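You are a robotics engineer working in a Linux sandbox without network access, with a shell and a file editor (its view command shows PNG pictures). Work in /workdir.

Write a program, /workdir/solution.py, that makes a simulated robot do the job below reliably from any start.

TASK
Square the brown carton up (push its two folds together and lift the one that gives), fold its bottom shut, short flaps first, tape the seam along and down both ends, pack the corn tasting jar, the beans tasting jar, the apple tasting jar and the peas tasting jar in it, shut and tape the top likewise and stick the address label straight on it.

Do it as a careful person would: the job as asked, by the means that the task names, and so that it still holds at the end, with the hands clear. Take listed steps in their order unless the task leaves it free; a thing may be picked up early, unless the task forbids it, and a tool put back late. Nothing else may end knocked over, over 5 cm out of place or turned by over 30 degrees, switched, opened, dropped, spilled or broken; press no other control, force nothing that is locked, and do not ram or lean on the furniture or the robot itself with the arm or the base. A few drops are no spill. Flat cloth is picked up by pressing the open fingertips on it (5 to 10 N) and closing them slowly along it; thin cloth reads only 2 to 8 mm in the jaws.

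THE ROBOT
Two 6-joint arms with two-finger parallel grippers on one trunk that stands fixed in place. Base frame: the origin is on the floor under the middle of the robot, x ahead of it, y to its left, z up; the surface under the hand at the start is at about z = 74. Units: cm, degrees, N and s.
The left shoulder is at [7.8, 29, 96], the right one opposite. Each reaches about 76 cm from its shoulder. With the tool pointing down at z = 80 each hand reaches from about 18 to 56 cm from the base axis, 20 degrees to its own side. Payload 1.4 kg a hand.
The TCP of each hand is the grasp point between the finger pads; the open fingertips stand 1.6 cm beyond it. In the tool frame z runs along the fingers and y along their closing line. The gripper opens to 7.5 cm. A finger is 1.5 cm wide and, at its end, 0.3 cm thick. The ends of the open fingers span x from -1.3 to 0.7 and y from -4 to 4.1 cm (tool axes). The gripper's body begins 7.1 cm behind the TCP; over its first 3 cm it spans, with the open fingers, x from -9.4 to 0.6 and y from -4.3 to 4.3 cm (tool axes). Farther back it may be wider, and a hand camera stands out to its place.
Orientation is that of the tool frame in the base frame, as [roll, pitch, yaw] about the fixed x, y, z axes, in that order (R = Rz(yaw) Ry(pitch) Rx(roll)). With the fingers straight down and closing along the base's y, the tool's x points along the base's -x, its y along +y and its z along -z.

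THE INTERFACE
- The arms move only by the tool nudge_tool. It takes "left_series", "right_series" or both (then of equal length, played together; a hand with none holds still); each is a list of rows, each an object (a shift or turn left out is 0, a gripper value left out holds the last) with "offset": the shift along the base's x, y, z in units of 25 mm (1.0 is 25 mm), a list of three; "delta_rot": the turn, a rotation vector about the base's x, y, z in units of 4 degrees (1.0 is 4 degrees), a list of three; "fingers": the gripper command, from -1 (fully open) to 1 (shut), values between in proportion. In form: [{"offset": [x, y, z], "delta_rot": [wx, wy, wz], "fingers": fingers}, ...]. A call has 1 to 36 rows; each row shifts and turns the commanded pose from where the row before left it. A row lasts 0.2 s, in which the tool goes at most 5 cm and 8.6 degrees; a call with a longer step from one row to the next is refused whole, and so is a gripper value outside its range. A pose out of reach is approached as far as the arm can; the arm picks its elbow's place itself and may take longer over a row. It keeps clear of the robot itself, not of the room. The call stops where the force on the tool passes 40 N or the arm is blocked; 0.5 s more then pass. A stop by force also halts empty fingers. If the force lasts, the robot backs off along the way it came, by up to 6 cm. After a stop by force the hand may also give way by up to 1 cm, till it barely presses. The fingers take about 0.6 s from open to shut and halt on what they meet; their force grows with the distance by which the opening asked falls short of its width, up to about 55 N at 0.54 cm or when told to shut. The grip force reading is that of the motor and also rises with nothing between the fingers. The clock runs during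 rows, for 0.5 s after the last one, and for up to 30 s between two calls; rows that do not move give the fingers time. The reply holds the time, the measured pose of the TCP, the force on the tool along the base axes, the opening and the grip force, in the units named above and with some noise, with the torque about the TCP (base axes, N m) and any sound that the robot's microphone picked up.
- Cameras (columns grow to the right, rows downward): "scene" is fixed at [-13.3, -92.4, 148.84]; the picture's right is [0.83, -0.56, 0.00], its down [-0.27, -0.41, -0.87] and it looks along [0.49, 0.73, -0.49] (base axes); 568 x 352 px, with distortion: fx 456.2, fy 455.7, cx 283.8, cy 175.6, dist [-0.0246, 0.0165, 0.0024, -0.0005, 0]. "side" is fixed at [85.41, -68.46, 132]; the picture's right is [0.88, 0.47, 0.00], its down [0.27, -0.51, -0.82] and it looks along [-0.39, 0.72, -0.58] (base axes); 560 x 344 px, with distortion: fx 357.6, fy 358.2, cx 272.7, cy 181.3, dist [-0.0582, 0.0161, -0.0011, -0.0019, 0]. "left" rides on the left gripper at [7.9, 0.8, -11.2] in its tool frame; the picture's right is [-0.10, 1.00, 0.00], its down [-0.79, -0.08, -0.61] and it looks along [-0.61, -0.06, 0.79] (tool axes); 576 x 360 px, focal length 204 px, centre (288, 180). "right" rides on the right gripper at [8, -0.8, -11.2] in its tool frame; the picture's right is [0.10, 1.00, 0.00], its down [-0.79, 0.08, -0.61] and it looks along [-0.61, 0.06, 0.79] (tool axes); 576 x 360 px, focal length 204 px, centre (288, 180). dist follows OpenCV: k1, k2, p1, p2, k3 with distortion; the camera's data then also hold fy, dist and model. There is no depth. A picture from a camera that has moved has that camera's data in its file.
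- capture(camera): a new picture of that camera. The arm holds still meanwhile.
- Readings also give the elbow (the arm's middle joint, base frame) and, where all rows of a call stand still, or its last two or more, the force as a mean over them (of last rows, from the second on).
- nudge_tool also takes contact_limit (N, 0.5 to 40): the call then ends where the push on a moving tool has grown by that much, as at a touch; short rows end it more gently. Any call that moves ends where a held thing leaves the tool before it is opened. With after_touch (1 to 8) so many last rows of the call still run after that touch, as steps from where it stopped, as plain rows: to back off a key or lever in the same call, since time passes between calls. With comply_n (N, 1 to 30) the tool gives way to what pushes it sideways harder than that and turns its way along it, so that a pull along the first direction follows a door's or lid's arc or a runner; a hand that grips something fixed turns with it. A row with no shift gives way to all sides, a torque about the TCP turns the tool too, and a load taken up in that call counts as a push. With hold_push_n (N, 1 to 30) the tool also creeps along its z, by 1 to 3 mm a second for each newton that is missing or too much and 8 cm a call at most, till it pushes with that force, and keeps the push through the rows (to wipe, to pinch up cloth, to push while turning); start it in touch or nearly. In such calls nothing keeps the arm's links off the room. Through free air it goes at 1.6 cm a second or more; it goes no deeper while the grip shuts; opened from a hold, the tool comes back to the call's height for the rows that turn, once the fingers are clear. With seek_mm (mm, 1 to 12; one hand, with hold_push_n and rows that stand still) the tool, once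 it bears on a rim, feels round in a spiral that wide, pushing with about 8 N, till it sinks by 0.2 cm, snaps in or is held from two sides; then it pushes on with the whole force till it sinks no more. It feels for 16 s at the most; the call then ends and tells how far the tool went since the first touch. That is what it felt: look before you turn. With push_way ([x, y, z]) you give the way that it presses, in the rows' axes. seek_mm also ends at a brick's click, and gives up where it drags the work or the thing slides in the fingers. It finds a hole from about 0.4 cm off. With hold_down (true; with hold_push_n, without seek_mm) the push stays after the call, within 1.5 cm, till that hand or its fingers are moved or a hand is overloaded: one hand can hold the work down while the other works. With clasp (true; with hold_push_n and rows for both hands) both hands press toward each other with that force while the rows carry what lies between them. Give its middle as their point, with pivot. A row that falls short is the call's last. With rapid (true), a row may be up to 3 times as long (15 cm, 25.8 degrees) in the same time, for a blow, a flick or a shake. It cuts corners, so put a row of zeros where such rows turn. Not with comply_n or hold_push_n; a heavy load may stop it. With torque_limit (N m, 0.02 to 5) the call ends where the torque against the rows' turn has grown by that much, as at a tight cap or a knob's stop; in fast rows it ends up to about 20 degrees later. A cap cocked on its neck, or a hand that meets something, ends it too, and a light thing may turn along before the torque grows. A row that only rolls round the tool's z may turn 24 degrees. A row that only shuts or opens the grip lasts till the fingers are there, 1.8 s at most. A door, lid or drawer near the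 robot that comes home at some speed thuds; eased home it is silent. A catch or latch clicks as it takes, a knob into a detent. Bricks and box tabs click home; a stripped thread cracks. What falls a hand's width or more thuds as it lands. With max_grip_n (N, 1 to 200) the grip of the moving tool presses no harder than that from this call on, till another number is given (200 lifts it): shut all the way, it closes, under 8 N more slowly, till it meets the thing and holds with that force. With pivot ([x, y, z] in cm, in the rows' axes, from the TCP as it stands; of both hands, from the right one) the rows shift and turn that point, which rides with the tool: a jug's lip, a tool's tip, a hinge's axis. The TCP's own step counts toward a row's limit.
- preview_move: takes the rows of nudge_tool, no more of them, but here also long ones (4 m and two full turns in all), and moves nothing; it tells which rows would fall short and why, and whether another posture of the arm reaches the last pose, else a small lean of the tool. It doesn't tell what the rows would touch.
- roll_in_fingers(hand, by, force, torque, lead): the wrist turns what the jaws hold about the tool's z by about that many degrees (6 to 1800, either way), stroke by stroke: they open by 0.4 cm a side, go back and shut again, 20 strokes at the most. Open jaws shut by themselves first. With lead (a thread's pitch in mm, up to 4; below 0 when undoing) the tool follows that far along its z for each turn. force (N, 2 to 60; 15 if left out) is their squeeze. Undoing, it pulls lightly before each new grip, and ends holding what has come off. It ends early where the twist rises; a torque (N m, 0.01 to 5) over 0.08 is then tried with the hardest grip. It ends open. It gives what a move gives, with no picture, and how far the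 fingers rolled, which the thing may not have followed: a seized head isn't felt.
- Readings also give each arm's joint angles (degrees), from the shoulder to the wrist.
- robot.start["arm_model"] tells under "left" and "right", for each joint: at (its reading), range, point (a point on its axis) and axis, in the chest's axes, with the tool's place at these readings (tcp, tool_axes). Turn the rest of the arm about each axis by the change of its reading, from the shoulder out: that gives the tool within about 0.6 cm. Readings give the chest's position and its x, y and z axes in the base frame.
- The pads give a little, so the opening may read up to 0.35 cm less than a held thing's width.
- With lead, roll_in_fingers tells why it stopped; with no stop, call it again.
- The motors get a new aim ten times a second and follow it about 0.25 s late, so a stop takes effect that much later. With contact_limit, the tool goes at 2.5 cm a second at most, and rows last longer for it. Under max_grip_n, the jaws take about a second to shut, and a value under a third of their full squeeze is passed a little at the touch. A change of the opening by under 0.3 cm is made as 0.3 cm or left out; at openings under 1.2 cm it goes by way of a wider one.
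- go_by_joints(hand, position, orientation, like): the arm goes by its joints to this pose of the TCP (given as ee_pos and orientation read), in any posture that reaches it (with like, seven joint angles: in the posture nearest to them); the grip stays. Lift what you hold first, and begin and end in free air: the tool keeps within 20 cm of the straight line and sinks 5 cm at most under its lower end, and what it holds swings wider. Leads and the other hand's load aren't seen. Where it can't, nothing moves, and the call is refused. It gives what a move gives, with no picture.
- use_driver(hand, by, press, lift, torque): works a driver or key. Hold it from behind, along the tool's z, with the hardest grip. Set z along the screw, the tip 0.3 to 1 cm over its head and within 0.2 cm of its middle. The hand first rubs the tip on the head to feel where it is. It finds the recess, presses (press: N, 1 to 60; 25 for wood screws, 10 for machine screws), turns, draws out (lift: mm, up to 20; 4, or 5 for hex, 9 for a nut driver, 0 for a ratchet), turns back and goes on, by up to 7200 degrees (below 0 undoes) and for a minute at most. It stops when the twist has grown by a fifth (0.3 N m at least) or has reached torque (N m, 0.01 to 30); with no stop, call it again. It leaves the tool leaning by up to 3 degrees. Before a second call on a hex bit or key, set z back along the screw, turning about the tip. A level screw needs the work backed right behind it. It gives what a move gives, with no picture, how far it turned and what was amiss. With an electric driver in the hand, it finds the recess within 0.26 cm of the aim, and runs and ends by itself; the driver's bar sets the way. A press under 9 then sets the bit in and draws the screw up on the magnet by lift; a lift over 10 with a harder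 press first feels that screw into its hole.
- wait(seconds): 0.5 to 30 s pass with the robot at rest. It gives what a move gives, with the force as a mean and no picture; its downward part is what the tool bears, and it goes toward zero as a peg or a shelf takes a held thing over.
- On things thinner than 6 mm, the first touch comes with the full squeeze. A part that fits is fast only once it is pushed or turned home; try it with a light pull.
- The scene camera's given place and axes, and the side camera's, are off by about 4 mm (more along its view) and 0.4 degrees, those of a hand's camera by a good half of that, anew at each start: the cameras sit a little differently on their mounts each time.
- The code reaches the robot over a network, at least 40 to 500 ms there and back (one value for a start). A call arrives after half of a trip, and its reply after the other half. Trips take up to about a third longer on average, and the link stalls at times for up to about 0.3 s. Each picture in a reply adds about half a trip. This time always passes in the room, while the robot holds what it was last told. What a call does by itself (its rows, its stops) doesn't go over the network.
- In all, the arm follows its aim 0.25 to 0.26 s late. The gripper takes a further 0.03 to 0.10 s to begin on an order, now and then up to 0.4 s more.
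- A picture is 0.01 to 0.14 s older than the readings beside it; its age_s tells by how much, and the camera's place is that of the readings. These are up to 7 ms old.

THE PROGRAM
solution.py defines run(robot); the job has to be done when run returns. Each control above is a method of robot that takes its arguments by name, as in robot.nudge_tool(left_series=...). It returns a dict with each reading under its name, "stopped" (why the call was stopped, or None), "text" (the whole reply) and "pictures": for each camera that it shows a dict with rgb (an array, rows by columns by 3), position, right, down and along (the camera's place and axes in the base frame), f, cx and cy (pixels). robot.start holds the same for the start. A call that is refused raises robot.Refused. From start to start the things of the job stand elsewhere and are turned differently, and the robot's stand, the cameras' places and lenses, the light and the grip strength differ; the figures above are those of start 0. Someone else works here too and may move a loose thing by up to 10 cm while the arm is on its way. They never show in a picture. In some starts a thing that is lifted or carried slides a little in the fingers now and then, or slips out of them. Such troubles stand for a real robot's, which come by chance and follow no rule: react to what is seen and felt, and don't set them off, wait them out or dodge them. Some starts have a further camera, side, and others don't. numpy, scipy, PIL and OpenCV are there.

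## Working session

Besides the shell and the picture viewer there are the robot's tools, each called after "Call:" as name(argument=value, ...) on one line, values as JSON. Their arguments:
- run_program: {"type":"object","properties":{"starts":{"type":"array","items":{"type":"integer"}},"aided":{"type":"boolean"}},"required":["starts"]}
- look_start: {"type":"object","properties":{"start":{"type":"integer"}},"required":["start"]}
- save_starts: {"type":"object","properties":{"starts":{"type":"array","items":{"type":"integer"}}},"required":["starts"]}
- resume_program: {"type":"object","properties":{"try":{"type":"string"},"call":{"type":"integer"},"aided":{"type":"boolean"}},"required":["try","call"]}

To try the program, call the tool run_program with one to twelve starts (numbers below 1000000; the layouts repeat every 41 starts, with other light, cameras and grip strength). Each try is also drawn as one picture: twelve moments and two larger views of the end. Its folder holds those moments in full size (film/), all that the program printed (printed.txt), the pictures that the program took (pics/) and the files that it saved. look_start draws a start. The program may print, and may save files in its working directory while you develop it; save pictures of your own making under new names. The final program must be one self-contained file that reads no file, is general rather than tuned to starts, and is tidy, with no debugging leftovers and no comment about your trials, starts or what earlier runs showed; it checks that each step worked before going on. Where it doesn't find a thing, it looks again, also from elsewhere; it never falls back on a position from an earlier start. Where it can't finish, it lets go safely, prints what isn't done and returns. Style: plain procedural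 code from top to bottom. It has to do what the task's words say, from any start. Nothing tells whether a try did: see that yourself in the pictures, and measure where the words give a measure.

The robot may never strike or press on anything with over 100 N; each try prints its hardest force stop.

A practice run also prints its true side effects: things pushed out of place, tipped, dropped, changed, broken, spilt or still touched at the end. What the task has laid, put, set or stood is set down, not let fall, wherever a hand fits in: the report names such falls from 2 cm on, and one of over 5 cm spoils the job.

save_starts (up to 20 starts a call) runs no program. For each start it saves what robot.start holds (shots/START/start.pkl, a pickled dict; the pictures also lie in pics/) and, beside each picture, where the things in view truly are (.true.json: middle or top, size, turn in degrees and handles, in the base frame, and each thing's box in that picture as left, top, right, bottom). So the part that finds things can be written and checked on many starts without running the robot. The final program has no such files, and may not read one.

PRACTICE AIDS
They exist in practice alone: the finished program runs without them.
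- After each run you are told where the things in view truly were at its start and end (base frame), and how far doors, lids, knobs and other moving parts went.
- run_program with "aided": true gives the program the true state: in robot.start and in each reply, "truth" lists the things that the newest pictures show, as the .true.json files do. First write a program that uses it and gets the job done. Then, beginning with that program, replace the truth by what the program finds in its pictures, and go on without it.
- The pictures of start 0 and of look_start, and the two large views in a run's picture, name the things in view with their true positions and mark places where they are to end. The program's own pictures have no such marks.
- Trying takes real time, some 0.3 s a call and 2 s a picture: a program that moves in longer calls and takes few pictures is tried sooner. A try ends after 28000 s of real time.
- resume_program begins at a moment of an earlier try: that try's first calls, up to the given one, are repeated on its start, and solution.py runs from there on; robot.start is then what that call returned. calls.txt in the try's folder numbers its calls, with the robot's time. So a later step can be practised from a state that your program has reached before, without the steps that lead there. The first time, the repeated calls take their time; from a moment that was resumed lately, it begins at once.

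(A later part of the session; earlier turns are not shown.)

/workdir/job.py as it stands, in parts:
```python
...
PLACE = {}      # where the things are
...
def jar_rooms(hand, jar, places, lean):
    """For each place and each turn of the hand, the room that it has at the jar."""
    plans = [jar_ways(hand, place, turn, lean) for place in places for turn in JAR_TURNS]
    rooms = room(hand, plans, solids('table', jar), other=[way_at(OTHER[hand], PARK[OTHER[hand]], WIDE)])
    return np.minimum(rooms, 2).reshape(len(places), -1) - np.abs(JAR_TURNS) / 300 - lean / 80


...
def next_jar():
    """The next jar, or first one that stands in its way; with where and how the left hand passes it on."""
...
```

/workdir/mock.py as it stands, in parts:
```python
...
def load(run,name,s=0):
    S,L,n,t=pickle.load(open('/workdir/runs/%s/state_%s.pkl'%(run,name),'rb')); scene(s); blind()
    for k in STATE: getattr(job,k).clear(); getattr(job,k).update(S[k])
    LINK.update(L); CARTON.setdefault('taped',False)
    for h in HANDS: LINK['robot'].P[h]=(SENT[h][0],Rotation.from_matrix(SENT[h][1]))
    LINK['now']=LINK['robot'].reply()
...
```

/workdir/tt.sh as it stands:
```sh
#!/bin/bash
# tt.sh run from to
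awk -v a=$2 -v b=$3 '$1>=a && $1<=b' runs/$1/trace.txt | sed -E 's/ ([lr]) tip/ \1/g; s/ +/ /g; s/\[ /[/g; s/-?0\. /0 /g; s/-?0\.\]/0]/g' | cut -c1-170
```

```bash
cd /workdir && cat src/p4_find.py
```

```text
# ---------------------------------------------------------------- finding the things

# Joint angles from which the hands' cameras cover the table with the wrists turned every way.
SURVEY = {
    'left': [(5, 5, 100, 80, 80, 35), (45, 50, 55, 60, 100, 80), (75, -5, 120, 10, 120, 90),
             (60, 5, 130, 60, 125, -50), (40, 15, 130, -25, 95, -70), (5, 0, 120, 10, 55, -90),
             (70, 50, 45, 55, 110, -95), (65, 50, 50, 70, 130, -90), (45, 40, 70, 70, 120, -90),
             (25, 30, 90, 82, 95, -50)],
    'right': [(-25, 0, 125, 50, 55, -50), (-15, 20, 70, 70, 90, -85), (15, 25, 115, 65, 130, -55),
              (35, 35, 75, 80, 130, -80), (60, 0, 95, 80, 115, -105), (60, 30, 110, -20, 125, -95),
              (40, 25, 120, -40, 125, 100), (40, 45, 70, 45, 55, 105), (45, 35, 85, 75, 70, 100),
              (-15, 15, 105, 70, 65, 95)]}
GRAIN = 0.4     # of the grids on which things are searched for


def plan_view(views, middle, reach):
    """A grid on the level round the middle, and the median tone that the views show there, less the table's."""
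    axes = [np.arange(-r, r, GRAIN) for r in np.broadcast_to(reach, 2)]
    grid = middle + np.stack(np.meshgrid(*axes, 0, indexing='ij'), -1)[:, :, 0]
    layers = []
    for view in views:
        pixels, ahead = project(view, grid), depth(view, grid)
        seen = (ahead > 3) & (sample(view['clear'], pixels) > 990) & (unit(view['at'] - grid)[..., 2] > 0.4)
        layers.append(np.where(seen[..., None], sample(view['tone'], pixels) - LINK['wood'][view['camera']], 99))
    layers = np.sort(layers, axis=0)
    count = (layers < 99).sum(0, keepdims=True)
    median = sum(np.take_along_axis(layers, k // 2, 0)[0] for k in (np.maximum(count - 1, 0), count)) / 2
    return grid, np.where(count[0] > 0, median, 0)


def learn_wood(views):
    """Notes the tone that the table has in each camera."""
    LINK['wood'] = {camera: np.zeros(3) for camera in FAULT}
    for camera in LINK['cameras']:
        tone = plan_view([v for v in views if v['camera'] == camera], np.array([50, -10, TABLE]), (18, 50))[1]
        tone = tone[tone.any(-1)]
        redness = np.argsort(tone[:, 1])
        LINK['wood'][camera] = np.median(tone[redness[len(tone) // 2:]], axis=0)


def within(u, v, half_u, half_v):
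    return (np.abs(u) < half_u) & (np.abs(v) < half_v)


def carton_shape(shear, flaps):
    """The carton about its middle, its long side along x; the flaps' folds are given for +z, then for -z."""
    a, b = 9.5 * X, 6.75 * heading(shear)
    corners, edges, faces = [a - b, a + b, b - a, -a - b, a - b], [], []
    for k, (p, q) in enumerate(zip(corners, corners[1:])):
        along, half, count = unit(q - p), HINGE[k % 2], 5 + 2 * (k % 2)
        out = np.cross(along, Z)
        faces.append([p + 0.175 * out - half * Z, q - p, 2 * half * Z])
        edges += [pieces([c + 0.35 * out - half * Z, c + 0.35 * out + half * Z], 3) for c in (p, q)]
        for up, fold in ((Z, flaps[k] * DEG), (-Z, flaps[k + 4] * DEG)):
            reach, skin = FLAP * (np.cos(fold) * up - np.sin(fold) * out), 0.175 * (np.cos(fold) * out + np.sin(fold) * up)
            ends = np.array([p + 0.15 * along, q - 0.15 * along]) + 0.175 * out + half * up
            rim = np.array([ends[0], ends[0] + reach, ends[1] + reach, ends[1]])
            faces.append([ends[0], ends[1] - ends[0], reach])
            edges += [pieces(rim + skin, [3, count, 3]), pieces(rim - skin, [3, count, 3]), pieces(ends + skin, count)]
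    return np.concatenate(edges), np.array(faces)


Kind = namedtuple('Kind', 'height sign pattern reach yaws shape boxes')
KINDS = {
    'flat carton': Kind(
        75.0, lambda light, red, yellow: np.interp(red, [-0.6, -0.4, -0.17, -0.05], [0, 1, 1, -0.5]) * (light > -0.4),
        lambda u, v: (within(u, v, 16.4, 11.2), within(u, v, 18.4, 13.2)), 23, range(-160, 20, 4),
        placed(carton_shape(2, np.zeros(8)), 74.585 * Z, spin(X, 90)), [((0, 0, 74.6), (16.5, 11.4, 0.6))]),
    'board': Kind(
        74.8, lambda light, red, yellow: np.clip(-red, 0.4, 0.9) * (light > -0.6),
        lambda u, v: (within(u, v, 9, 8.5), within(u, v, 11, 10.5)), 16, range(0, 180, 5),
        block((0, 0, 74.4), (9, 8.5, 0.4)), [((0, 0, 74.4), (9, 8.5, 0.4))]),
    'jar': Kind(
        81.0, lambda light, red, yellow: 0.5 * np.clip(light, -0.2, 1) - yellow,
        lambda u, v: (np.hypot(u, v) < 1.8, np.abs(np.hypot(u, v) - 2.5) < 0.4), 4, [0],
        joined([ring(81 * Z, 1.75), ring(81 * Z, 2.15), ring(80.8 * Z, 2.5)]), [((0, 0, 77.5), (2.5, 2.5, 3.5))]),
    'label': Kind(
        81.5, lambda light, red, yellow: light,
        lambda u, v: (within(u, v, 5, 3), within(u - 3, v, 5.5, 5.8)), 11, range(-60, 61, 5),
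        joined([block((0, 0, 81.5), (5, 3, 0.01)), block((3.55, 0, 77.6), (5.5, 6, 3.6))]),
        [((3.3, 0, 77.7), (5.9, 6, 3.75))]),
    'gun': Kind(
        78.8, lambda light, red, yellow: np.clip(red - yellow, 0.3, 1.3),
        lambda u, v: ((np.hypot(u - 3.9, v - 1) < 3.5) | within(u + 9, v + 1.9, 5.5, 1),
                      (np.hypot(u - 3.9, v - 1) < 6.5) | within(u + 9, v + 1.9, 8, 4)), 19, range(-112, 113, 4),
        joined([ring((3.7, 0.9, 79.2), 3.82), ring((3.7, 0.9, 79.2), 5.53), block((-8.8, -1.85, 76.3), (6.45, 1, 2))]),
        [((3.9, 1, 76.9), (5.3, 5.3, 2.9)), ((11, -3, 76.9), (4.4, 3.3, 2.9)), ((-8, -1.9, 76), (7.4, 1.3, 2.2))]),
    'corner': Kind(
        TABLE, lambda light, red, yellow: np.clip(red, -0.6, 0),
        lambda u, v: (within(u - 20, v + 2, 20, 2) | within(u - 2, v + 30, 2, 30),
                      within(u - 18, v, 22, 4) | within(u, v + 28, 4, 32)), 61, range(-14, 15, 2),
        (pieces([(40, 0, TABLE), (0, 0, TABLE), (0, -100, TABLE)], [8, 25]), np.zeros((0, 3, 3))), []),
}


def footing(place):
    """Where a jar's shape begins: lower if it stands off the board."""
    return level(place, -0.8 * ('board' in SOLID and distance(level(place, 74.4), SOLID['board']) > 0))


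def shape_at(kind, place):
    return placed(KINDS[kind].shape, footing(place) if kind == 'jar' else level(place, 0), spin(Z, place[2]))


def search(views, kind, middle, reach, taken=()):
    """Roughly where (x, y, yaw) near the middle the sign of this kind of thing stands out most in its pattern."""
    height, sign, pattern, size, yaws = KINDS[kind][:5]
    grid, tone = plan_view(views, level(middle, height), np.add(reach, size))
    values, rim = sign(*np.moveaxis(tone, -1, 0)).astype(np.float32), int(size / GRAIN)
    cells = grid[:2 * rim + 1, :2 * rim + 1] - grid[rim, rim]
    places = grid[rim:-rim, rim:-rim, :2].reshape(-1, 2)
    barred = sum(norm(places - place[:2]) < 4 for place in taken)
    found = []
    for yaw in yaws:
        inside, around = pattern(cells @ heading(yaw), cells @ heading(yaw + 90))
        around = around & ~inside
        weights = (inside / inside.sum() - around / around.sum()).astype(np.float32)
        match = cv2.matchTemplate(values, weights, cv2.TM_CCORR).ravel() - 9 * barred
        found.append((match.max(), *places[match.argmax()], yaw))
    return np.array(max(found)[1:])


def settle(views, kind, place):
    """Exactly where it lies, and how well its edges agree."""
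    spread = [0.6, 0.6, 0 if kind == 'jar' else 3]
    turns = {'flat carton': (0, 180), 'gun': (-9, 0, 9)}.get(kind, (0,))
    place, score = max((fit(views, lambda x: shape_at(kind, x), place + turn * Z, spread, (1, 0.3)) for turn in turns),
                       key=lambda result: result[1])
    points = shape_at(kind, place)[0].mean(1)
    framed = np.any([(sample(v['clear'], project(v, points)) > 0) & (depth(v, points) > 3) for v in views], axis=0)
    return place, score * min(1, framed.mean() / 0.75) ** 2


def locate(views, kind, middle, reach, taken=(), tries=3):
    """The best fitting of the likeliest few places, and its score."""
    taken, found = list(taken), []
    for _ in range(tries):
        taken.append(search(views, kind, middle, reach, taken))
        found.append(settle(views, kind, taken[-1]))
        if found[-1][1] > 0.36:
            break
    return max(found, key=lambda result: result[1])


def calibrate(views, matches, things):
    """Refines the faults by the edges of things (kind, place) whose sizes and heights are known."""
    def middles(x):
        return np.concatenate([shape_at(kind, place)[0].mean(1) for (kind, _), place in zip(things, x.reshape(-1, 3))])

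    def misfit(x):
        points = middles(x)
        off = [(dot(project(v, points[seen]), normal) - found) / v['focus'][0] / DEG for v, seen, normal, found in marks]
        return np.concatenate([mismatch(views, matches)] + off)

    x = np.concatenate([place for _, place in things])
    for span, tolerances in ((8, (0.8, 0.5, 0.3, 0.3)), (4, (0.3, 0.2, 0.15, 0.15)), (3, (0.15, 0.12, 0.12, 0.12))):
        shape = joined([shape_at(kind, place) for (kind, _), place in zip(things, x.reshape(-1, 3))])
        marks, offsets = [], np.arange(-span, span + 1)
        for view in views:
            seen, normal, strength = profiles(view, shape, span)
            peak = offsets[np.argmax(strength * np.exp(-(offsets / span) ** 2), axis=1)]
            strength = strength * (np.abs(offsets - peak[:, None]) < 2) + 1e-9
            found = dot(project(view, shape[0][seen].mean(1)), normal) + strength @ offsets / strength.sum(1)
            sharp = strength.max(1) > 0.2
            marks.append((view, seen[sharp], normal[sharp], found[sharp]))
        x = adjust(views, misfit, tolerances, x, [1, 1, 3] * len(things))
    return x.reshape(-1, 3)


def placard_box(views, matches):
    """The leaning placard at the back of the table, from the spots on it that two pictures show."""
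    at, (a, b) = sight_lines(views, matches)
    across = np.cross(b, np.cross(a, b))
    spots = at[0] + a * (dot(at[1] - at[0], across) / (dot(a, across) + 1e-9))[:, None] - TABLE * Z
    sure = (np.abs(mismatch(views, matches)) < 0.15) & (norm(across) > 0.15)
    spots = spots[sure & (np.abs(spots - [80, -20, 17]) < [32, 45, 11]).all(1)]
    need(len(spots) > 10, 'the back of the table is not seen')
    found = []
    for yaw in range(-45, 46):
        local = spots @ spin(Z, yaw) @ spin(Y, 31)
        close = np.exp(-((local[:, :1] - local[:, 0]) / 0.6) ** 2)
        found.append((close.sum(1).max(), yaw, local[close[close.sum(1).argmax()] > 0.2]))
    _, yaw, local = max(found)
    axes, (low, high) = spin(Z, yaw) @ spin(Y, 31), np.percentile(local[:, 1], [2, 98])
    plane = np.median(local[:, 0])
    middle = [plane + 3, (low + high) / 2, plane * np.tan(31 * DEG) + 15]
    return box(axes @ middle + TABLE * Z, [3, max(22.5, 41 - (high - low) / 2), 16], axes)


def survey():
    SOLID['table'] = [box([60, 0, TABLE - 10], [60, 120, 10])]
    SOLID['wall'] = [box([50, 48, 100], [80, 10, 60])]
    SOLID['unknown'] = [box([60, 0, 78], [60, 120, 5]), box([80, 0, 90], [22, 120, 18])]
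    views = []
    park('right')
    for hand in HANDS:
        for q in SURVEY[hand]:
            travel(hand, way_at(hand, np.array(q, float), WIDE))
            views.append(look(hand))
        park(hand)
    del SOLID['unknown']
    return views + fixed_views()


def kind_of(name):
    return 'jar' if name in JARS else name


def note(name, place):
    axes = spin(Z, place[2])
    PLACE[name] = np.array(place, float)
    SOLID[name] = [box(level(place, 0) + axes @ middle, half, axes) for middle, half in KINDS[kind_of(name)].boxes]


def name_jars(views, places):
    """The places in the order of JARS: peas are greenest, beans reddest, and corn is yellower than apple."""
    tones = [plan_view(views, level(place, TABLE + 2.5), 1.4)[1].mean((0, 1)) for place in places]
    peas, *rest, beans = sorted(range(4), key=lambda k: tones[k][1])
    apple, corn = sorted(rest, key=lambda k: tones[k][2])
    return [places[k] for k in (corn, beans, apple, peas)]


def find_things(views):
    matches = match_features(views)
    adjust(views, lambda _: mismatch(views, matches), (3, 3, 2, 1.5, 1, 0.7, 0.5, 0.35, 0.25, 0.2) + (0.15,) * 5)
    learn_wood(views)
    things = []
    for kind, middle, reach in (('corner', (23, 54), 20), ('flat carton', (43, -18), 24), ('label', (54, 12), 22),
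                                ('gun', (45, -48), 19), ('board', (37, 16), (16, 22))):
        place, score = locate(views, kind, middle, reach)
        need(score > 0.25 or kind in ('corner', 'board'), 'the %s is not found' % kind)
        things.append((kind, place))
    board, jars = things[-1][1], []
    for _ in JARS:
        place, score = locate(views, 'jar', board, 15, jars, tries=6)
        need(score > 0.2, 'a jar is not found')
        jars.append(place)
    corner, *places = calibrate(views, matches, things + [('jar', place) for place in name_jars(views, jars)])
    for name, place in zip(('flat carton', 'label', 'gun', 'board') + JARS, places):
        note(name, place)
    PLACE['corner'], axes = corner, spin(Z, corner[2])
    SOLID['wall'] = [box(level(corner, 100) + 9 * axes[:, 1], [100, 10, 60], axes)]
    SOLID['placard'] = [placard_box(views, matches)]


def on_table(points):
    """How far the points lie behind the table's front edge."""
    return (points - level(PLACE['corner'], 0)) @ heading(PLACE['corner'][2])


def glance(hand, target, far=28, turn=0):
    """A picture of the target from the hand's camera, from a place so far off and turned round it."""
    ahead, now = bearing(target - SHOULDER[hand]) + turn, AIM[hand]

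    def plan(side, slope, roll):
        R = tool(ahead + side, 72 - slope, roll)
        return [way(target - R @ ([7.9, 0, -11.2] + far * spin(Y, -22) @ Z), R, now.gap if hand in HELD else WIDE)]

    def cost(side, slope, roll):
        return (abs(side) + abs(slope - 55) + abs(roll) / 2) / 100

    best, _ = choose(hand, plan, product((-40, -20, 0, 20, 40), (30, 42, 55, 68), (-40, 0, 40)), solids(), cost,
                     enough=3, other=[AIM[OTHER[hand]]])
    travel(hand, plan(*best)[0])
    return look(hand)


def look_again(name, hand):
    """Finds a thing anew and returns how far it has moved.

    If the view from where the hand is leaves doubt, it searches from farther off and checks each find from near by.
    """
    def with_fixed(view):
        return [view] + (fixed_views() if kind == 'flat carton' else [])

    kind, before, taken = kind_of(name), PLACE[name], []
    height, size, sure = KINDS[kind].height, KINDS[kind].reach, 0.43 if kind in ('jar', 'gun') else 0.35
    if kind == 'jar':
        origin, axes = carton_frame()
        taken = [PLACE[jar] for jar in JARS if jar != name and jar in PLACE] + [origin + axes @ level(s, 0) for s in SLOTS]
    views = with_fixed(look(hand))
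    place, score = settle(views, kind, before)
    if score < sure:
        place, score = locate(views, kind, before, 13, taken)
    for doubts, turn in enumerate((0, 35, -35, 70, -70, None)):
        if score > sure - 0.03 * np.sqrt(doubts):
            note(name, place)
            return norm((place - before) * [1, 1, 0.2])
        need(turn is not None, 'the %s is lost from sight' % kind)
        taken += [place] * bool(doubts and score < sure - 0.12 and kind == 'jar')
        place = locate(with_fixed(glance(hand, level(before, height), 34, turn)), kind, before, 13 + doubts, taken, 5)[0]
        place, score = settle(with_fixed(glance(hand, level(place, height), 17 + 0.65 * size, -turn / 2)), kind, place)


def stays(moved):
    """Whether a look shows a thing where it was thought to be; a small difference is checked by a second look."""
    off = moved()
    return off < 0.4 or off < 1.5 and moved() < 0.7


def approach(hand, plan, moved):
    """Goes to the first waypoint of the plan till a look from there shows its thing unmoved; returns the plan."""
    for _ in range(5):
        travel(hand, plan()[0])
        if stays(lambda: moved(hand)):
            ways = plan()
            travel(hand, ways[0])
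            return ways
    need(False, 'a thing does not stay where it is')


# How the carton may stand: its tilt, the height of its middle and the fold of the flaps at its other end.
STANCES = {'lying': (spin(X, 90), 81.1, 0), 'on legs': (np.eye(3), 85.35, 0),
           'on end': (spin(Y, -90), 83.85, 90), 'upright': (np.eye(3), 78.7, 90)}


def carton_frame(state=None, stance=None):
    """The carton's middle and axes; x runs along its long side, z out of the end that is being worked on."""
    state, stance = CARTON['state'] if state is None else state, stance or CARTON['stance']
    tilt, height, _ = STANCES[stance]
    sunk = 6.75 * (1 - np.sin(state[3] * DEG)) * (stance == 'lying')
    return level(state, height - sunk), spin(Z, state[2]) @ tilt


def carton_model(state):
    """Once the carton is taped, the tape's edges show instead of the seam."""
    edges, faces = carton_shape(state[3], np.r_[state[4:], [STANCES[CARTON['stance']][2]] * 4])
    if CARTON['taped']:
        seam = np.flatnonzero(np.abs(edges[..., 1]).max(1) < 0.6)
        edges[seam, :, 1] = np.where(seam < len(edges) // 2, 2.4, -2.4)[:, None]
    return placed((edges, faces), *carton_frame(state))


def carton_boxes(state):
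    return [box(corner + (a + b) / 2, [norm(a) / 2, norm(b) / 2, 0.2], unit(np.array([a, b, np.cross(a, b)])).T)
            for corner, a, b in carton_model(np.asarray(state, float))[1]]


def note_carton(state, stance=None):
    if stance:
        CARTON.update(stance=stance, taped=False)
    CARTON['state'] = np.array(state, float)
    SOLID['carton'] = carton_boxes(CARTON['state'])


def likeliest_fold(views, state, flap):
    """The flap's angle in the state, unless its rim lies clearly better on the pictures' edges at another."""
    def shape(angle):
        return carton_model(np.where(np.arange(8) == 4 + flap, angle, state))

    def worth(angle):
        edges, faces = shape(angle)
        seen, _, strength = map(np.concatenate, zip(*[profiles(view, (edges[rim], faces), 1) for view in views]))
        return (lever[rim][seen] @ strength.max(1) + 1.6) / (lever[rim][seen].sum() + 8)

    lever = norm(shape(0)[0].mean(1) - shape(60)[0].mean(1)) / FLAP
    rim, fold = lever > 0.3, state[4 + flap]
    to_beat = max(0.26, *[worth(fold + change) for change in range(-6, 7, 2)]) + 0.1
    return max([(to_beat, fold)] + [(worth(angle), angle) for angle in range(-50, 81, 2) if to_beat < 0.55])[1]


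def fit_carton(views, guess, spread, yaws):
    """The carton's state and its score; if the guess fits badly, it is also tried shifted and turned by these yaws."""
    state, score = fit(views, carton_model, guess, spread)
    if score < 0.38:
        starts = [guess + np.r_[r * heading(a) + yaw * Z, np.zeros(5)]
                  for r, step in ((0, 360), (4.5, 60), (9, 36)) for a in range(0, 360, step) for yaw in yaws]
        rough = [fit(views, carton_model, start, np.r_[2, 2, 10, 3, spread[4:]], (1, 0.3)) for start in starts]
        other = fit(views, carton_model, max(rough, key=lambda result: result[1])[0], spread)
        state, score = other if other[1] > score + 0.03 else (state, score)
    folds = [likeliest_fold(views, state, flap) if guess[4 + flap] < 76 else state[4 + flap] for flap in range(4)]
    if (folds != state[4:]).any():
        other = fit(views, carton_model, np.r_[state[:4], folds], np.minimum(spread, 4))
        state, score = other if other[1] > score else (state, score)
    return state, score


def see_carton(hand, loose=1.0, folds=6, views=None):
    """Measures the carton, which may be loose cm and its folds so many degrees off; returns how far it has moved.

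    If the views leave doubt, the hand, unless that is None, looks again from elsewhere.
    """
    before = CARTON['state']
    spread = np.r_[loose, loose, 4 * loose, 2 + 2 * loose, np.broadcast_to(folds, 4) * (not CARTON['taped'])]
    views = views or [glance(hand, carton_frame()[0])] + fixed_views()
    for turn, yaws in ((20, [0]), (-40, [0, -28, 28]), (50, [0, -28, 28, -60, 60]), (None, [0, -15, 15, -45, 45, 90])):
        state, score = fit_carton(views, before, spread, yaws)
        if score > (0.37 if hand and turn == 20 else 0.33 if hand else 0.26):
            note_carton(state)
            return norm(state[:2] - before[:2]) + abs(state[2] - before[2]) / 6
        need(hand and turn, 'the carton is not as it should be')
        views = [glance(hand, carton_frame()[0], 32, turn)] + fixed_views() + views[:1]


def see_from_here(hand, folds=6):
    return see_carton(hand, 0.7, folds, [look(camera) for camera in HANDS] + fixed_views())


def connect(robot):
    LINK.update(robot=robot, now=robot.start, cameras=list(robot.start['pictures']))
    for hand in HANDS:
        take_as_aim(hand)
```

```bash
cd /workdir && grep -v '^see' runs/148_start244/log.txt | cut -c1-200 | head -40; ./tt.sh 148_start244 448 472; head -8 runs/148_start235/log.txt | cut -c1-260; sed -n 33,42p runs/148_start235/log.txt | cut -c1-200
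```

```text
== found n46 t76
== squared n86 t155
== stood n110 t193
== short n138 t245
== folded n186 t324
inhand 236 0.49 [ 0.1 -0.3  0.4] True
inhand 238 0.50 [ 0.1 -0.4  0.4] True
  NOTE 267 heard: snap
inhand 271 0.51 [ 0.2 -0.2  0.2] True
inhand 273 0.53 [ 0.2 -0.2  0.7] True
shown [1.42 1.36 1.37 1.3  1.27 1.29]
shown [1.32 1.32 1.3  1.27 1.24 1.25]
== taped n283 t480
== tipped n304 t516
  STOP 312 stopped in row 1 (right hand): the held thing left the tool; the commanded pose 
== turned n331 t561
== corn n369 t621
== beans n407 t680
== apple n447 t740
  NOTE 449 left: row 5 (row 5: the arm would meet the robot's body; short by 0.9 cm and 2.0 degrees)
  NOTE 450 left: row 1 (row 1: the arm would meet the robot's body; short by 1.1 cm and 2.0 degrees)
  NOTE 453 left: row 1 (row 1: the arm would meet the robot's body; short by 0.9 cm and 3.0 degrees)
  NOTE 454 left: row 1 (row 1: the arm would meet the robot's body; short by 0.9 cm and 3.0 degrees)
  NOTE 455 left: row 1 (row 1: the arm would meet the robot's body; short by 1.2 cm and 2.0 degrees)
  NOTE 456 left: row 1 (row 1: the arm would meet the robot's body; short by 1.4 cm and 2.0 degrees)
  NOTE 457 left: row 1 (row 1: the arm would meet the robot's body; short by 0.9 cm and 3.0 degrees)
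  NOTE 458 left: row 1 (row 1: the arm would meet the robot's body; short by 0.9 cm and 3.0 degrees)
  NOTE 460 left: row 1 (row 1: the arm would meet the robot's body; short by 0.9 cm and 3.0 degrees)
  NOTE 461 left: row 1 (row 1: the arm would meet the robot's body; short by 0.9 cm and 3.0 degrees)
  NOTE 462 left: row 1 (row 1: the arm would meet the robot's body; short by 1.2 cm and 2.0 degrees)
  NOTE 463 left: row 1 (row 1: the arm would meet the robot's body; short by 1.5 cm and 2.0 degrees)
  NOTE 464 left: row 1 (row 1: the arm would meet the robot's body; short by 0.9 cm and 3.0 degrees)
  NOTE 465 left: row 1 (row 1: the arm would meet the robot's body; short by 0.9 cm and 3.0 degrees)
  NOTE 467 left: row 1 (row 1: the arm would meet the robot's body; short by 0.9 cm and 3.0 degrees)
  NOTE 468 left: row 1 (row 1: the arm would meet the robot's body; short by 0.9 cm and 3.0 degrees)
  NOTE 469 left: row 1 (row 1: the arm would meet the robot's body; short by 1.2 cm and 2.0 degrees)
  NOTE 470 left: row 1 (row 1: the arm would meet the robot's body; short by 1.4 cm and 2.0 degrees)
FAILED peas n470 RuntimeError('the apple jar is not gripped') pack_jar:2205 relay_jar:2169 take_jar:2130
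== failed n471 t763
end n475 t763 est 45.3 -16.2 y4 s89 1 3 -7 -3 | true d0.8 -0.2 0.0 r0 0 0 s89 ? ? -4 -1
448 travel r[32.3 -39.7 96.1] d[-0.1 -0.2 0 ] F[1 -1 1] T[0 0 0] w6.1
449 travel l[20.3 29.1 86.4] d[0 0 0] F[0 -1 1] T[0 0 0] w7.5
450 travel l[20.3 29.1 86.4] d[0 0 0] F[0 -1 0] T[0 0 0] w7.5
451 settle jar 1 [19.9 29.7 0 ] 0.53
452 settle jar 1 [19.9 29.7 0 ] 0.53
453 travel l[20.3 29.1 86.4] d[0 0 0] F[1 0 0] T[0 0 0] w7.5
454 travel l[20.3 29.1 86.4] d[0 0 0] F[0 0 1] T[0 0 0] w7.5
455 gets_to l[20.3 29.1 86.4] d[0 0 0] F[0 0 1] T[0 0 0] w7.5
456 take_jar l[20.3 29.1 86.4] d[0 0 0] F[0 -1 0] T[0 0 0] w7.5
457 travel l[20.3 29.1 86.4] d[0 0 0] F[0 0 1] T[0 0 0] w7.5
458 travel l[20.3 29.1 86.4] d[0 0 0] F[1 -1 0] T[0 0 0] w7.5
459 settle jar 1 [19.9 29.7 0 ] 0.53
460 travel l[20.3 29.1 86.4] d[0 0 0] F[-1 -1 1] T[0 0 0] w7.5
461 travel l[20.3 29.1 86.4] d[0 0 0] F[1 0 0] T[0 0 0] w7.5
462 gets_to l[20.3 29.1 86.4] d[0 0 0] F[1 -1 1] T[0 0 0] w7.5
463 take_jar l[20.3 29.1 86.4] d[0 0 0] F[0 -1 1] T[0 0 0] w7.5
464 travel l[20.3 29.1 86.4] d[0 0 0] F[1 -1 1] T[0 0 0] w7.5
465 travel l[20.3 29.1 86.4] d[0 0 0] F[0 0 0] T[0 0.1 0 ] w7.5
466 settle jar 1 [19.9 29.7 0 ] 0.54
467 travel l[20.3 29.1 86.4] d[0 0 0] F[1 0 1] T[0 0 0] w7.5
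468 travel l[20.3 29.1 86.4] d[0 0 0] F[1 0 0] T[0 0 0] w7.5
469 gets_to l[20.3 29.1 86.4] d[0 0 0] F[1 -1 0] T[0 0 0] w7.5
470 take_jar l[20.3 29.1 86.4] d[0 0 0] F[1 0 0] T[0 0 0] w7.5
== found n46 t76
  STOP 73 stopped in row 6 (left hand): the force on the tool passed its limit at 40 N (th
  STOP 95 stopped in row 8 (left hand): the force on the tool passed its limit at 40 N (th
see 0.50 n145 t234 est 43.5 -17.7 y-68 s92 1 -1 1 -1 | true d-0.1 0.2 0.0 r0 0 0 s92 0 0 0 1
== squared n146 t237
see 0.51 n151 t240 est 43.5 -17.7 y-68 s92 1 1 -2 -2 | true d-0.1 0.2 0.0 r0 0 0 s92 0 0 0 1
see 0.50 n169 t274 est 41.6 -10.1 y-29 s89 1 -1 2 -3 | true d-0.0 0.3 0.1 r0 0 0 s88 0 1 0 -5
== stood n170 t276
see 0.47 n341 t562 est 43.8 -8.8 y8 s90 90 90 90 90 | true d-0.1 0.1 0.1 r0 0 0 s89 90 90 90 90
see 0.43 n351 t583 est 31.6 -11.8 y-9 s90 0 0 0 -1 | true d-0.2 0.2 0.0 r0 0 1 s89 0 -1 0 1
== tipped n352 t585
see 0.48 n357 t589 est 31.5 -11.8 y-8 s89 -2 -3 20 2 | true d-0.0 0.3 -0.0 r0 0 0 s89 0 -1 0 1
  STOP 361 stopped in row 3 (right hand): the held thing left the tool; the commanded pose 
see 0.46 n375 t625 est 45.1 -16.7 y5 s90 -1 -1 -3 0 | true d-0.2 0.2 0.0 r0 0 0 s89 0 1 -2 -1
== turned n376 t627
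see 0.49 n405 t673 est 45.2 -16.5 y4 s90 0 2 -4 -1 | true d-0.3 0.0 0.0 r0 0 1 s89 0 1 -2 -1
see 0.48 n414 t688 est 45.5 -16.5 y4 s88 1 3 -5 -1 | true d-0.5 0.0 0.0 r0 0 0 s89 0 1 -2 -1
== corn n415 t691
```

```bash
cd /workdir && cat replay.py; cat > tmp/u1.py <<'E'
from replay import *
import job as J
load('148_start244','apple')
print({k:np.round(v,1) for k,v in J.PLACE.items()})
print(J.next_jar())
for pl in ([19.9,29.7,0],J.PLACE['apple']):
  for lean in (-36,-24,-12,0,12,24,36):
    print(lean,np.round(J.jar_rooms('left','apple',[np.array(pl)],lean)[0]+np.abs(J.JAR_TURNS)/300+lean/80,1))
E
./py tmp/u1.py; grep -n "^449\|^450" runs/148_start244/calls.txt | cut -c1-600; ls runs/148_start244 runs/148_start244/film; grep -i -A14 "truly\|true" runs/148_start244/printed.txt | head -5
```

```text
from mock import *
import glob,json
def captures(run):
    n=[int(l.split()[0]) for l in open('/workdir/runs/%s/calls.txt'%run) if 'capture' in l]; f=sorted(glob.glob('/workdir/runs/%s/pics/*.png'%run),key=lambda f:int(f.split('/')[-1].split('_')[0]))
    return dict(zip(n[::-1],f[::-1]))
def picture(f):
    d=json.load(open(f[:-4]+'.json')); d['rgb']=cv2.imread(f)[...,::-1].copy(); return f[:-4].split('_')[-1],d
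def true_things(run,n): 
    f=captures(run)[n][:-4]+'.true.json'; return {t['name']:t for t in json.load(open(f))['things']}
LOOK=job.look
def views_of(run,a,b,gap=7.5):
    C=captures(run); M=LINK['robot']; P=[picture(C[n]) for n in sorted(C) if a<=n<=b]; out=[]; S={}
    if os.path.exists('/workdir/runs/%s/looks.pkl'%run):
        f=open('/workdir/runs/%s/looks.pkl'%run,'rb')
        while f.peek(1): x=pickle.load(f); S[x[0]]=x[1:]
    def pose(c,d):
        s=M.start; p0=s['pictures'][c]; R0=Rotation.from_euler('xyz',s[c+'_orientation'],degrees=True).as_matrix(); A=lambda d:Rotation.from_matrix(np.c_[d['right'],d['down'],d['along']]).as_matrix()
        R=A(d)@A(p0).T@R0; p=np.array(d['position'])-R@R0.T@(np.array(p0['position'])-s[c+'_ee_pos']); M.P[c]=(p,Rotation.from_matrix(R)); M.w[c]=gap; LINK['now']=M.reply(); SENT[c]=(p,R)
    for c,d in P:
        if c in HANDS and len(P)<8: pose(c,d)
    for n,(c,d) in zip([n for n in sorted(C) if a<=n<=b],P):
        if n in S:
            LINK['now']=S[n][0]
            for k in STATE: getattr(job,k).clear(); getattr(job,k).update(S[n][1][k])
        elif c in HANDS: pose(c,d)
        M.capture=lambda camera:{'pictures':{c:d}}; out.append(LOOK(c))
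    return out
def overlay(v,*shapes,scale=1):
    im=cv2.resize(v['rgb'][...,::-1],None,fx=scale,fy=scale)
    for sh,col in zip(shapes,((0,0,255),(0,255,0))):
        for e in sh[0][profiles(v,sh,3)[0]]: a,b=((project(v,e)+.5)*scale*16-8).astype(int); cv2.line(im,tuple(a),tuple(b),col,1,16,4)
    return im
{'flat carton': array([ 41.3, -11.5, -57. ]), 'label': array([45.9, 18.6, 30.2]), 'gun': array([ 41.6, -41.4,   0.3]), 'board': array([25. , 26.5, 16.3]), 'apple': array([19.5, 29.4, -0. ]), 'corner': array([11.9, 55.8,  4.6]), 'work': array([ 41.5,  -9.5, -30. ])}
(array([21., -6., 76.]), 0, 'apple')
-36 [-2.9 -1.6 -0.7 -0.2  0.5  1.4  2.   1.5  0.6 -0.1 -0.7 -1.4 -2.6]
-24 [-2.8 -1.8 -0.7 -0.1  0.6  0.8  0.6  0.9  0.8  0.  -0.6 -1.7 -2.6]
-12 [-2.8 -2.1 -1.3 -0.2  0.8 -0.3 -0.7 -0.2  0.9 -0.1 -1.1 -2.  -2.6]
0 [-2.8 -2.4 -1.9 -1.  -0.7 -2.7 -3.7 -2.5 -0.3 -0.9 -1.8 -2.4 -2.6]
12 [-2.6 -2.7 -2.5 -1.9 -1.1 -3.6 -5.7 -3.2 -0.9 -1.8 -2.4 -2.7 -2.7]
24 [-2.6 -3.  -3.1 -3.  -3.1 -3.2 -3.5 -3.1 -3.1 -3.  -3.1 -3.1 -2.7]
36 [-2.6 -3.3 -4.6 -5.6 -5.7 -5.7 -5.7 -5.7 -5.6 -5.5 -5.4 -3.4 -2.7]
-36 [-3.5 -2.1 -1.1 -0.7  0.   0.9  1.9  1.2  0.3 -0.4 -1.  -1.6 -2.9]
-24 [-3.5 -2.3 -1.2 -0.6  0.2  0.5  0.3  0.6  0.5 -0.3 -0.9 -2.  -2.9]
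-12 [-3.4 -2.6 -1.7 -0.7  0.3 -0.6 -1.  -0.5  0.6 -0.4 -1.4 -2.3 -3. ]
0 [-2.9 -2.9 -2.3 -1.5 -0.9 -3.  -4.  -2.7 -0.5 -1.2 -2.1 -2.7 -2.9]
12 [-2.9 -2.9 -2.9 -2.4 -1.6 -3.6 -5.6 -3.2 -1.2 -2.1 -2.8 -2.9 -2.9]
24 [-2.9 -3.2 -3.2 -3.2 -3.1 -3.2 -4.  -3.1 -3.1 -3.1 -3.2 -3.2 -3.1]
36 [-2.9 -3.7 -4.8 -5.6 -5.7 -5.7 -6.  -5.7 -5.6 -5.5 -5.4 -3.7 -3.2]
449:449 747.2 s nudge_tool
450:450 748.0 s nudge_tool
runs/148_start244:
calls.txt
film
film.png
log.txt
looks.pkl
pics
printed.txt
solution.py
state_apple.pkl
state_beans.pkl
state_corn.pkl
state_failed.pkl
state_folded.pkl
state_found.pkl
state_short.pkl
state_squared.pkl
state_stood.pkl
state_taped.pkl
state_tipped.pkl
state_turned.pkl
trace.txt

runs/148_start244/film:
00_0s.png
01_54s.png
02_93s.png
03_169s.png
04_234s.png
05_314s.png
06_392s.png
07_479s.png
08_520s.png
09_620s.png
10_715s.png
11_765s.png
```

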